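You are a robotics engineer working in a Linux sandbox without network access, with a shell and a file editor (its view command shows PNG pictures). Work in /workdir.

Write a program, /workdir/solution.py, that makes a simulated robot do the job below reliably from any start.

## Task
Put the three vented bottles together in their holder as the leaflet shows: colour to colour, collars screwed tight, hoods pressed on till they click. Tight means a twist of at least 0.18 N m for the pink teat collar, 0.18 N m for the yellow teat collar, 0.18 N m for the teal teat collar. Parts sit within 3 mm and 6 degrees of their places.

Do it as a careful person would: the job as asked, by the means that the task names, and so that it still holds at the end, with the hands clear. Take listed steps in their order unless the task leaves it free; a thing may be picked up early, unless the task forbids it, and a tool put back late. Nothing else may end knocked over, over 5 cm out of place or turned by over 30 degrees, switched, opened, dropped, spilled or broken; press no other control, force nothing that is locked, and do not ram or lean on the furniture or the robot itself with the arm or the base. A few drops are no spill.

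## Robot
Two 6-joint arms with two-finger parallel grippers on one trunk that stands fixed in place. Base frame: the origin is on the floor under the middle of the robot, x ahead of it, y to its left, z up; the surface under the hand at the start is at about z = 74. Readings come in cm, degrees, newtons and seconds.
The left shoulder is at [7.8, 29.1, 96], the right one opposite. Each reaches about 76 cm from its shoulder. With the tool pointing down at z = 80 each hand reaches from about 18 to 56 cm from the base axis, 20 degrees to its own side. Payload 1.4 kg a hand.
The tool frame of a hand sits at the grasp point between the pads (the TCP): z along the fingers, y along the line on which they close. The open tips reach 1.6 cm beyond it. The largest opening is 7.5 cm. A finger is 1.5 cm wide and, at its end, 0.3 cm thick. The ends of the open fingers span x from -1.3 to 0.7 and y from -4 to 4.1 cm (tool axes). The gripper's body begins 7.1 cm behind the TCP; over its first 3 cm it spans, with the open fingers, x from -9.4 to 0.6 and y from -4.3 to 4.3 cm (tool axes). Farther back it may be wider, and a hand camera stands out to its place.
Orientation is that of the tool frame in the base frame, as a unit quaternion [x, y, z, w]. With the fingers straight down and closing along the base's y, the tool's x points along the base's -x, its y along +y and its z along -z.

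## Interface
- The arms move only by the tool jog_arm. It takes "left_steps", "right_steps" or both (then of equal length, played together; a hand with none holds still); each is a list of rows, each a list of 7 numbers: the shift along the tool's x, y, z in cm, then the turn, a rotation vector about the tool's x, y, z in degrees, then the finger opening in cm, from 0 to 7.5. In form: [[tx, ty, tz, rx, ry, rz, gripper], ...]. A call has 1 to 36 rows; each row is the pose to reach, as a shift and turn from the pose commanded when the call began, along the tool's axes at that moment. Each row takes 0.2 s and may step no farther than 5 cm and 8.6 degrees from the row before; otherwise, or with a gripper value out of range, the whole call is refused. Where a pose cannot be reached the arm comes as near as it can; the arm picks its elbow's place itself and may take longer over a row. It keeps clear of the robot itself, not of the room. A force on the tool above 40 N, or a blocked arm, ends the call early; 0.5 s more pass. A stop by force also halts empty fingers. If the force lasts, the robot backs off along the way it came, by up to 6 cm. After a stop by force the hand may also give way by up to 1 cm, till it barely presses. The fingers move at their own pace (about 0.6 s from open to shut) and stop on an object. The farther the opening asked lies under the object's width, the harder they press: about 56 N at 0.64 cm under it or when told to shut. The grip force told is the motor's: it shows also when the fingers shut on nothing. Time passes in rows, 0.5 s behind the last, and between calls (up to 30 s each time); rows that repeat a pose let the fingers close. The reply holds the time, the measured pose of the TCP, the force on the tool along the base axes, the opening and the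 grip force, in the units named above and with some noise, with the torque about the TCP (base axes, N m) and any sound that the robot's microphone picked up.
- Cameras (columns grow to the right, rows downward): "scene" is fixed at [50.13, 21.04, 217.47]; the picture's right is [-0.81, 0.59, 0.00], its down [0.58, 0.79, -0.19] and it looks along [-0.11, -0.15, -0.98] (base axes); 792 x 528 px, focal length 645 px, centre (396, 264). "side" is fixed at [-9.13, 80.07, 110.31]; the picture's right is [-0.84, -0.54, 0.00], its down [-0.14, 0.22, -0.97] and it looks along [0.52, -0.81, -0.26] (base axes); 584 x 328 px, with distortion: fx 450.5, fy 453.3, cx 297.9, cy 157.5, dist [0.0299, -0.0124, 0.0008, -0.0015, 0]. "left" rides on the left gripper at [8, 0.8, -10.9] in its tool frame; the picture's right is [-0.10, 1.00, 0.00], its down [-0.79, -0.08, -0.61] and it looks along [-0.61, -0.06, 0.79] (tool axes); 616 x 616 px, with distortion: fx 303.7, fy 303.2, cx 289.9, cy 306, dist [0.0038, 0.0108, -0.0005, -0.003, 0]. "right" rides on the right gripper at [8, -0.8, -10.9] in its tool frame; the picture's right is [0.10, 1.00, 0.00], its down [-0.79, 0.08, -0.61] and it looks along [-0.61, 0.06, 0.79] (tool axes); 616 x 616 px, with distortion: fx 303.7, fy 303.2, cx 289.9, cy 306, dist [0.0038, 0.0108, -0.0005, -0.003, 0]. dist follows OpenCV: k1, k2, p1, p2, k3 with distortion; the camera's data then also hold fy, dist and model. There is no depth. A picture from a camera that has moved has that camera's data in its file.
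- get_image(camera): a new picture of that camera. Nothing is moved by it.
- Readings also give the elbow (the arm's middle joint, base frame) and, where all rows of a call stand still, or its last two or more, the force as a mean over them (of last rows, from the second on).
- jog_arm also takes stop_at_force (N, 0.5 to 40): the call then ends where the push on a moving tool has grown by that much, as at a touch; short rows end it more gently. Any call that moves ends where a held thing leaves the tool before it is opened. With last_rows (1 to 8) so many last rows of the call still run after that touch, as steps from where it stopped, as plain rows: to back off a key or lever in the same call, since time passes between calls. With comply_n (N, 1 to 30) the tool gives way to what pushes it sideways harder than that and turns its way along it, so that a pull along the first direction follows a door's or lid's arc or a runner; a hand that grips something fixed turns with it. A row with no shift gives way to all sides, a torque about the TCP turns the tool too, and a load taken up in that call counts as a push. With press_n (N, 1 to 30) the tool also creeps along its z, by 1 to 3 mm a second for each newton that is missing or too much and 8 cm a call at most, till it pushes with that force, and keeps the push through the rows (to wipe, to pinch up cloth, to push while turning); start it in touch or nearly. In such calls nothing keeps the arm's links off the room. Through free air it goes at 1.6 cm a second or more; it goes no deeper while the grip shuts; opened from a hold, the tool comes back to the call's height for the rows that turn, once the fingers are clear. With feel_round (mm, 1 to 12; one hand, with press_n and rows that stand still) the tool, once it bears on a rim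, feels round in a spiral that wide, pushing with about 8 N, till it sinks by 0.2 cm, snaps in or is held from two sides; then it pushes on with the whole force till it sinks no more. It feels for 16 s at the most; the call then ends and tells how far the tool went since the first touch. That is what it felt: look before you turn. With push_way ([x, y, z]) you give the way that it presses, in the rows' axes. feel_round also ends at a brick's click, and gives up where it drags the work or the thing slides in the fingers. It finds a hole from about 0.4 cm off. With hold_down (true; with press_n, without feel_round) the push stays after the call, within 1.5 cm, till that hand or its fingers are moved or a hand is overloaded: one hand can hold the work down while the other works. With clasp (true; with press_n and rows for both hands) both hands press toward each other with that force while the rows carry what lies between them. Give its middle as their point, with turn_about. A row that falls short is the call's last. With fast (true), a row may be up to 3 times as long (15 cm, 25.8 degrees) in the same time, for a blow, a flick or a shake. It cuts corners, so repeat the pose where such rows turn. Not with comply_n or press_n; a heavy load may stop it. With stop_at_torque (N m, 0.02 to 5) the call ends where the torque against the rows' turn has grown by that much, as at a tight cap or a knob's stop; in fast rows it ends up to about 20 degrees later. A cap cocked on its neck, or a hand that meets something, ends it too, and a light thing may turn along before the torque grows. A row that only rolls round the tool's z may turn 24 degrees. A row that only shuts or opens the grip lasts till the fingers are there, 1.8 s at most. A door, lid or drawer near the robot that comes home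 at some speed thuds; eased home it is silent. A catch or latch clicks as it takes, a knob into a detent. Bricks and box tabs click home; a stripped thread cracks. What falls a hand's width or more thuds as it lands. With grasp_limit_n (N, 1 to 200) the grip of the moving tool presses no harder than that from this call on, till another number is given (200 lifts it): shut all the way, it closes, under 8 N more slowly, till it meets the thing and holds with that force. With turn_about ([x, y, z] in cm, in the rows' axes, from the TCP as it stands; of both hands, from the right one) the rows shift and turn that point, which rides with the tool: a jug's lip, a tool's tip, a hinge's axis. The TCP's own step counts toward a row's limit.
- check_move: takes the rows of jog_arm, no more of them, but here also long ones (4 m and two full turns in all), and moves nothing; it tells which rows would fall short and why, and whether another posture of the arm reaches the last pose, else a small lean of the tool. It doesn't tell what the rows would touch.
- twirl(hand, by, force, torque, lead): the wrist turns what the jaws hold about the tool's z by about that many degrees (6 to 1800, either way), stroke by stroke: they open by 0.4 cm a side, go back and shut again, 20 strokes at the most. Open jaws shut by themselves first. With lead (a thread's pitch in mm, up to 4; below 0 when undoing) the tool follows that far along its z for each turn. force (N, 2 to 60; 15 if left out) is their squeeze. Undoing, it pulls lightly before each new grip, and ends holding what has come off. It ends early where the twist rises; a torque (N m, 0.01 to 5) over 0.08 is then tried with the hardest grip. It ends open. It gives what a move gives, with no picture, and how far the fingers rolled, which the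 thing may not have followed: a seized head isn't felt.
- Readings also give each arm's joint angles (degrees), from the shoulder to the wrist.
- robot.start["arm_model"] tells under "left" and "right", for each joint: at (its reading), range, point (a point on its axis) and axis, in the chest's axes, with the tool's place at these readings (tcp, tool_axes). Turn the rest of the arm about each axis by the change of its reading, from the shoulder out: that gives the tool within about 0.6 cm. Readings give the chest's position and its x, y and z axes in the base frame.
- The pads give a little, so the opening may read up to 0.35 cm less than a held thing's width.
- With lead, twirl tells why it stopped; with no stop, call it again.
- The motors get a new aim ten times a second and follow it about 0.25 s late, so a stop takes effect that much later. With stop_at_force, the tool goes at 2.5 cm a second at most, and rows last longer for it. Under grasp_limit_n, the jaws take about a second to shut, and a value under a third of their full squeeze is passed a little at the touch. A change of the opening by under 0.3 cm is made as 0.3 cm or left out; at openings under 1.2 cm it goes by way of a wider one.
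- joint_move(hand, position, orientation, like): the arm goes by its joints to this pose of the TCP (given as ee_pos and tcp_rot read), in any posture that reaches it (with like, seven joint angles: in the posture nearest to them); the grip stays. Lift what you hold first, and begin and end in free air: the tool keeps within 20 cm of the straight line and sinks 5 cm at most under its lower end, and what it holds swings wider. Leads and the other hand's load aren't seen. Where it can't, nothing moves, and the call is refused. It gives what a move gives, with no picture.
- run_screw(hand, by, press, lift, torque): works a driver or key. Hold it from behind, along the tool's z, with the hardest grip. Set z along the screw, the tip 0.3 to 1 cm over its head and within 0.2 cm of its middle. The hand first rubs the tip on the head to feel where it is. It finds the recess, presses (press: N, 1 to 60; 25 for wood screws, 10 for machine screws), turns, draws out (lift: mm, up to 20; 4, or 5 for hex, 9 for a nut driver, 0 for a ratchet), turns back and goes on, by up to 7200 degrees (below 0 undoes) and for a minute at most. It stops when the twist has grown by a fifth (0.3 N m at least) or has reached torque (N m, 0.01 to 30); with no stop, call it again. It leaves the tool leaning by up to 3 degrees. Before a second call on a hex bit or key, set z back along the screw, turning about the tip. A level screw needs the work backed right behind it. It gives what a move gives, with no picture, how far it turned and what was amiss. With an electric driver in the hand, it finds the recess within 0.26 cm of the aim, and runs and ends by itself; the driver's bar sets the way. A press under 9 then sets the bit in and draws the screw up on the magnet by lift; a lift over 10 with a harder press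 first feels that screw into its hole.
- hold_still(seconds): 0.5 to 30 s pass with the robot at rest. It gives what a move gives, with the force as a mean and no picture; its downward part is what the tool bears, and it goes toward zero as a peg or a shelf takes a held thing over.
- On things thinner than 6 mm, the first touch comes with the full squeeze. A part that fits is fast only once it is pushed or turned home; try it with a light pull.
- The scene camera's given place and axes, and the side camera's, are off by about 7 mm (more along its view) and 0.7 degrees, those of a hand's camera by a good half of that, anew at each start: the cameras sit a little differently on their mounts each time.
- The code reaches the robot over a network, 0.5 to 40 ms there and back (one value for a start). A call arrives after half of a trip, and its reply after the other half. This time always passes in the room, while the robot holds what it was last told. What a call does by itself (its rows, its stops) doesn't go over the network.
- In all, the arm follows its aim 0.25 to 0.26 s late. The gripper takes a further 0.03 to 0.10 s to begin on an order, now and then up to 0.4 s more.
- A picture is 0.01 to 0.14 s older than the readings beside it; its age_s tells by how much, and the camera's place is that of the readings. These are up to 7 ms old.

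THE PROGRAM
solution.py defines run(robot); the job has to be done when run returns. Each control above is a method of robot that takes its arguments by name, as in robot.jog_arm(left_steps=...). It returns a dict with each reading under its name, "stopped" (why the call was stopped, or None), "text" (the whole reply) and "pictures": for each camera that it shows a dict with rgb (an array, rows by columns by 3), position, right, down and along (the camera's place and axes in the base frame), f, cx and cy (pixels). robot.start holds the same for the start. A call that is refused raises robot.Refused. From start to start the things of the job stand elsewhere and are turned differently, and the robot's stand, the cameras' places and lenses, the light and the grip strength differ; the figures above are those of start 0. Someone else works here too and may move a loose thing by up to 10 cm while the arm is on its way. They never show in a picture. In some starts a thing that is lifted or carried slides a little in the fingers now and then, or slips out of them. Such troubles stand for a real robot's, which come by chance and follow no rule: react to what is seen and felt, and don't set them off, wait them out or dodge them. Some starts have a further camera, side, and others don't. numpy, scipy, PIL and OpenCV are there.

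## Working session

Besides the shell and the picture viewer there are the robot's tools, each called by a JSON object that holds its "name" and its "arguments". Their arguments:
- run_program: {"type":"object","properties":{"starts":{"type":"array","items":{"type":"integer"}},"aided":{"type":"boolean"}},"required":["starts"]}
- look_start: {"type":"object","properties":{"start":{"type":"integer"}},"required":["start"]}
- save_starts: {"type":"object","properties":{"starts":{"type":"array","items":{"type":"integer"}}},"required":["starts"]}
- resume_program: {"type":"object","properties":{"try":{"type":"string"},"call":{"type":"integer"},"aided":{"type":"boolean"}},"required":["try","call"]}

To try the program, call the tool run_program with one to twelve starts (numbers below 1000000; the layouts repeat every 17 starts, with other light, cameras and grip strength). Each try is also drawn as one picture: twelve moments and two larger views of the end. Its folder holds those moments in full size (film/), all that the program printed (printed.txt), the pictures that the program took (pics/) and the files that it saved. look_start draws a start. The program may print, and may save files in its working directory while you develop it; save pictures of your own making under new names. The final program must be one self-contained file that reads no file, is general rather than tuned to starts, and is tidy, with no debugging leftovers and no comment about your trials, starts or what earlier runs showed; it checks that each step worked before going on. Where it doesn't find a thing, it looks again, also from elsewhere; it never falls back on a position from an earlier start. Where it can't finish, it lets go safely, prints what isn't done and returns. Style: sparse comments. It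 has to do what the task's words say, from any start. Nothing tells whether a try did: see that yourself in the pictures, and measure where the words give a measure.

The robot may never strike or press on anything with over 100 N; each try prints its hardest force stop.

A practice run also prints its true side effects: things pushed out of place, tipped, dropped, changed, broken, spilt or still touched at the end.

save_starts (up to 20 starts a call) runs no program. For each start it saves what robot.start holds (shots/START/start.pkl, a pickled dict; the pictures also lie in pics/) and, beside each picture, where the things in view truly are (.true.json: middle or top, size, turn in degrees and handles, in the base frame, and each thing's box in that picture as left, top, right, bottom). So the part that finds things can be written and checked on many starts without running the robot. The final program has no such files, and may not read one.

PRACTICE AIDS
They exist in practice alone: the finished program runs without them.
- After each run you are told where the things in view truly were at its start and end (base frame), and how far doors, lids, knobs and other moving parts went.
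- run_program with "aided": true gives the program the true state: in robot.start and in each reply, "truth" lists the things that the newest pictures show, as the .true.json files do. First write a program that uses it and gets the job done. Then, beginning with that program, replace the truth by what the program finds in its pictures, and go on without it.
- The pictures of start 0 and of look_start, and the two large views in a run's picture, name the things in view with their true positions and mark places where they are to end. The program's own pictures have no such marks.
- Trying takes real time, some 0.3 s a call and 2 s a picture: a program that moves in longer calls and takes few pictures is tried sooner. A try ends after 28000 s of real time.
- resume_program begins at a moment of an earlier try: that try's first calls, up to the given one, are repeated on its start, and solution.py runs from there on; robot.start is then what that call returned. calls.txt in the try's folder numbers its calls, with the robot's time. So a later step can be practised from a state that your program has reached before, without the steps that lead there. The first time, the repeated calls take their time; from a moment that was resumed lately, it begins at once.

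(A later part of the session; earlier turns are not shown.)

View /workdir/dev/look170.png

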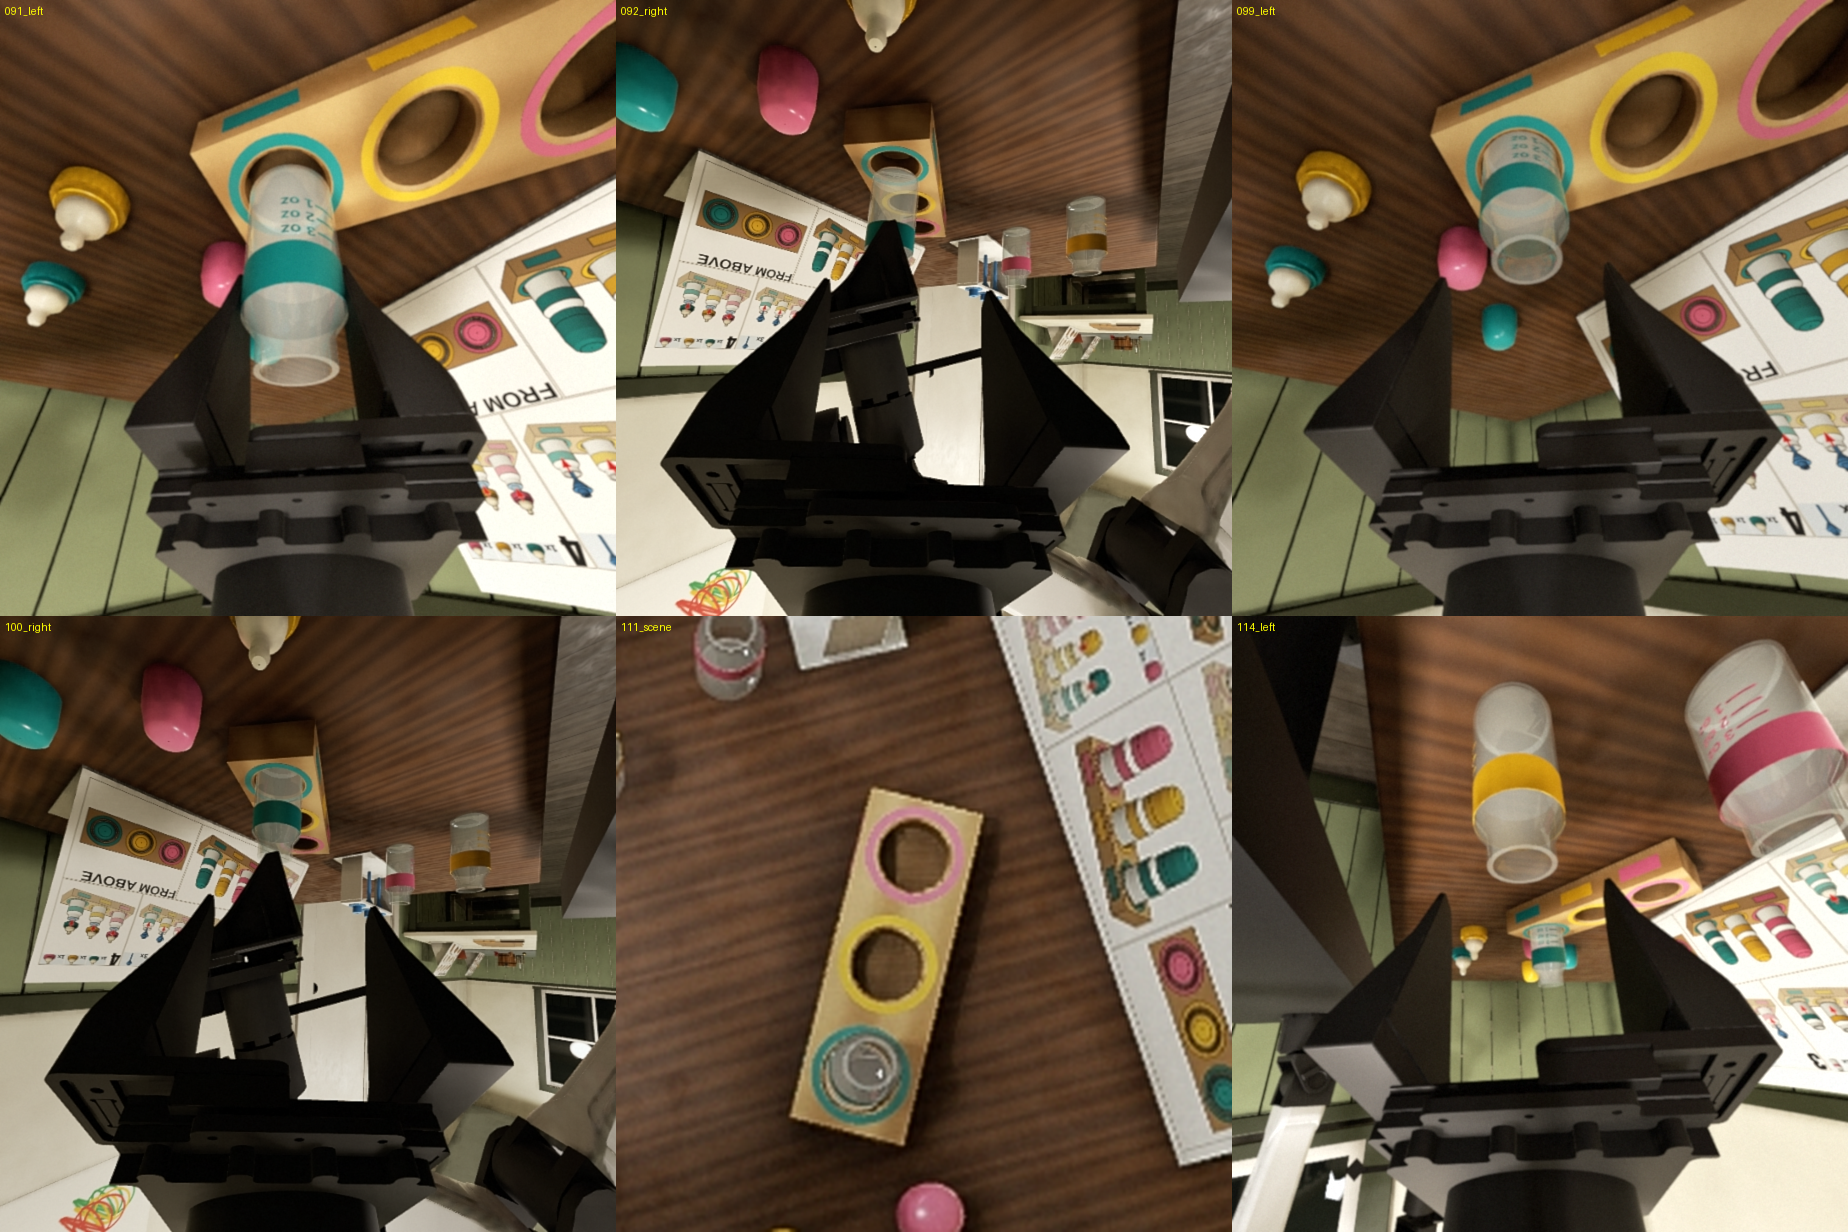

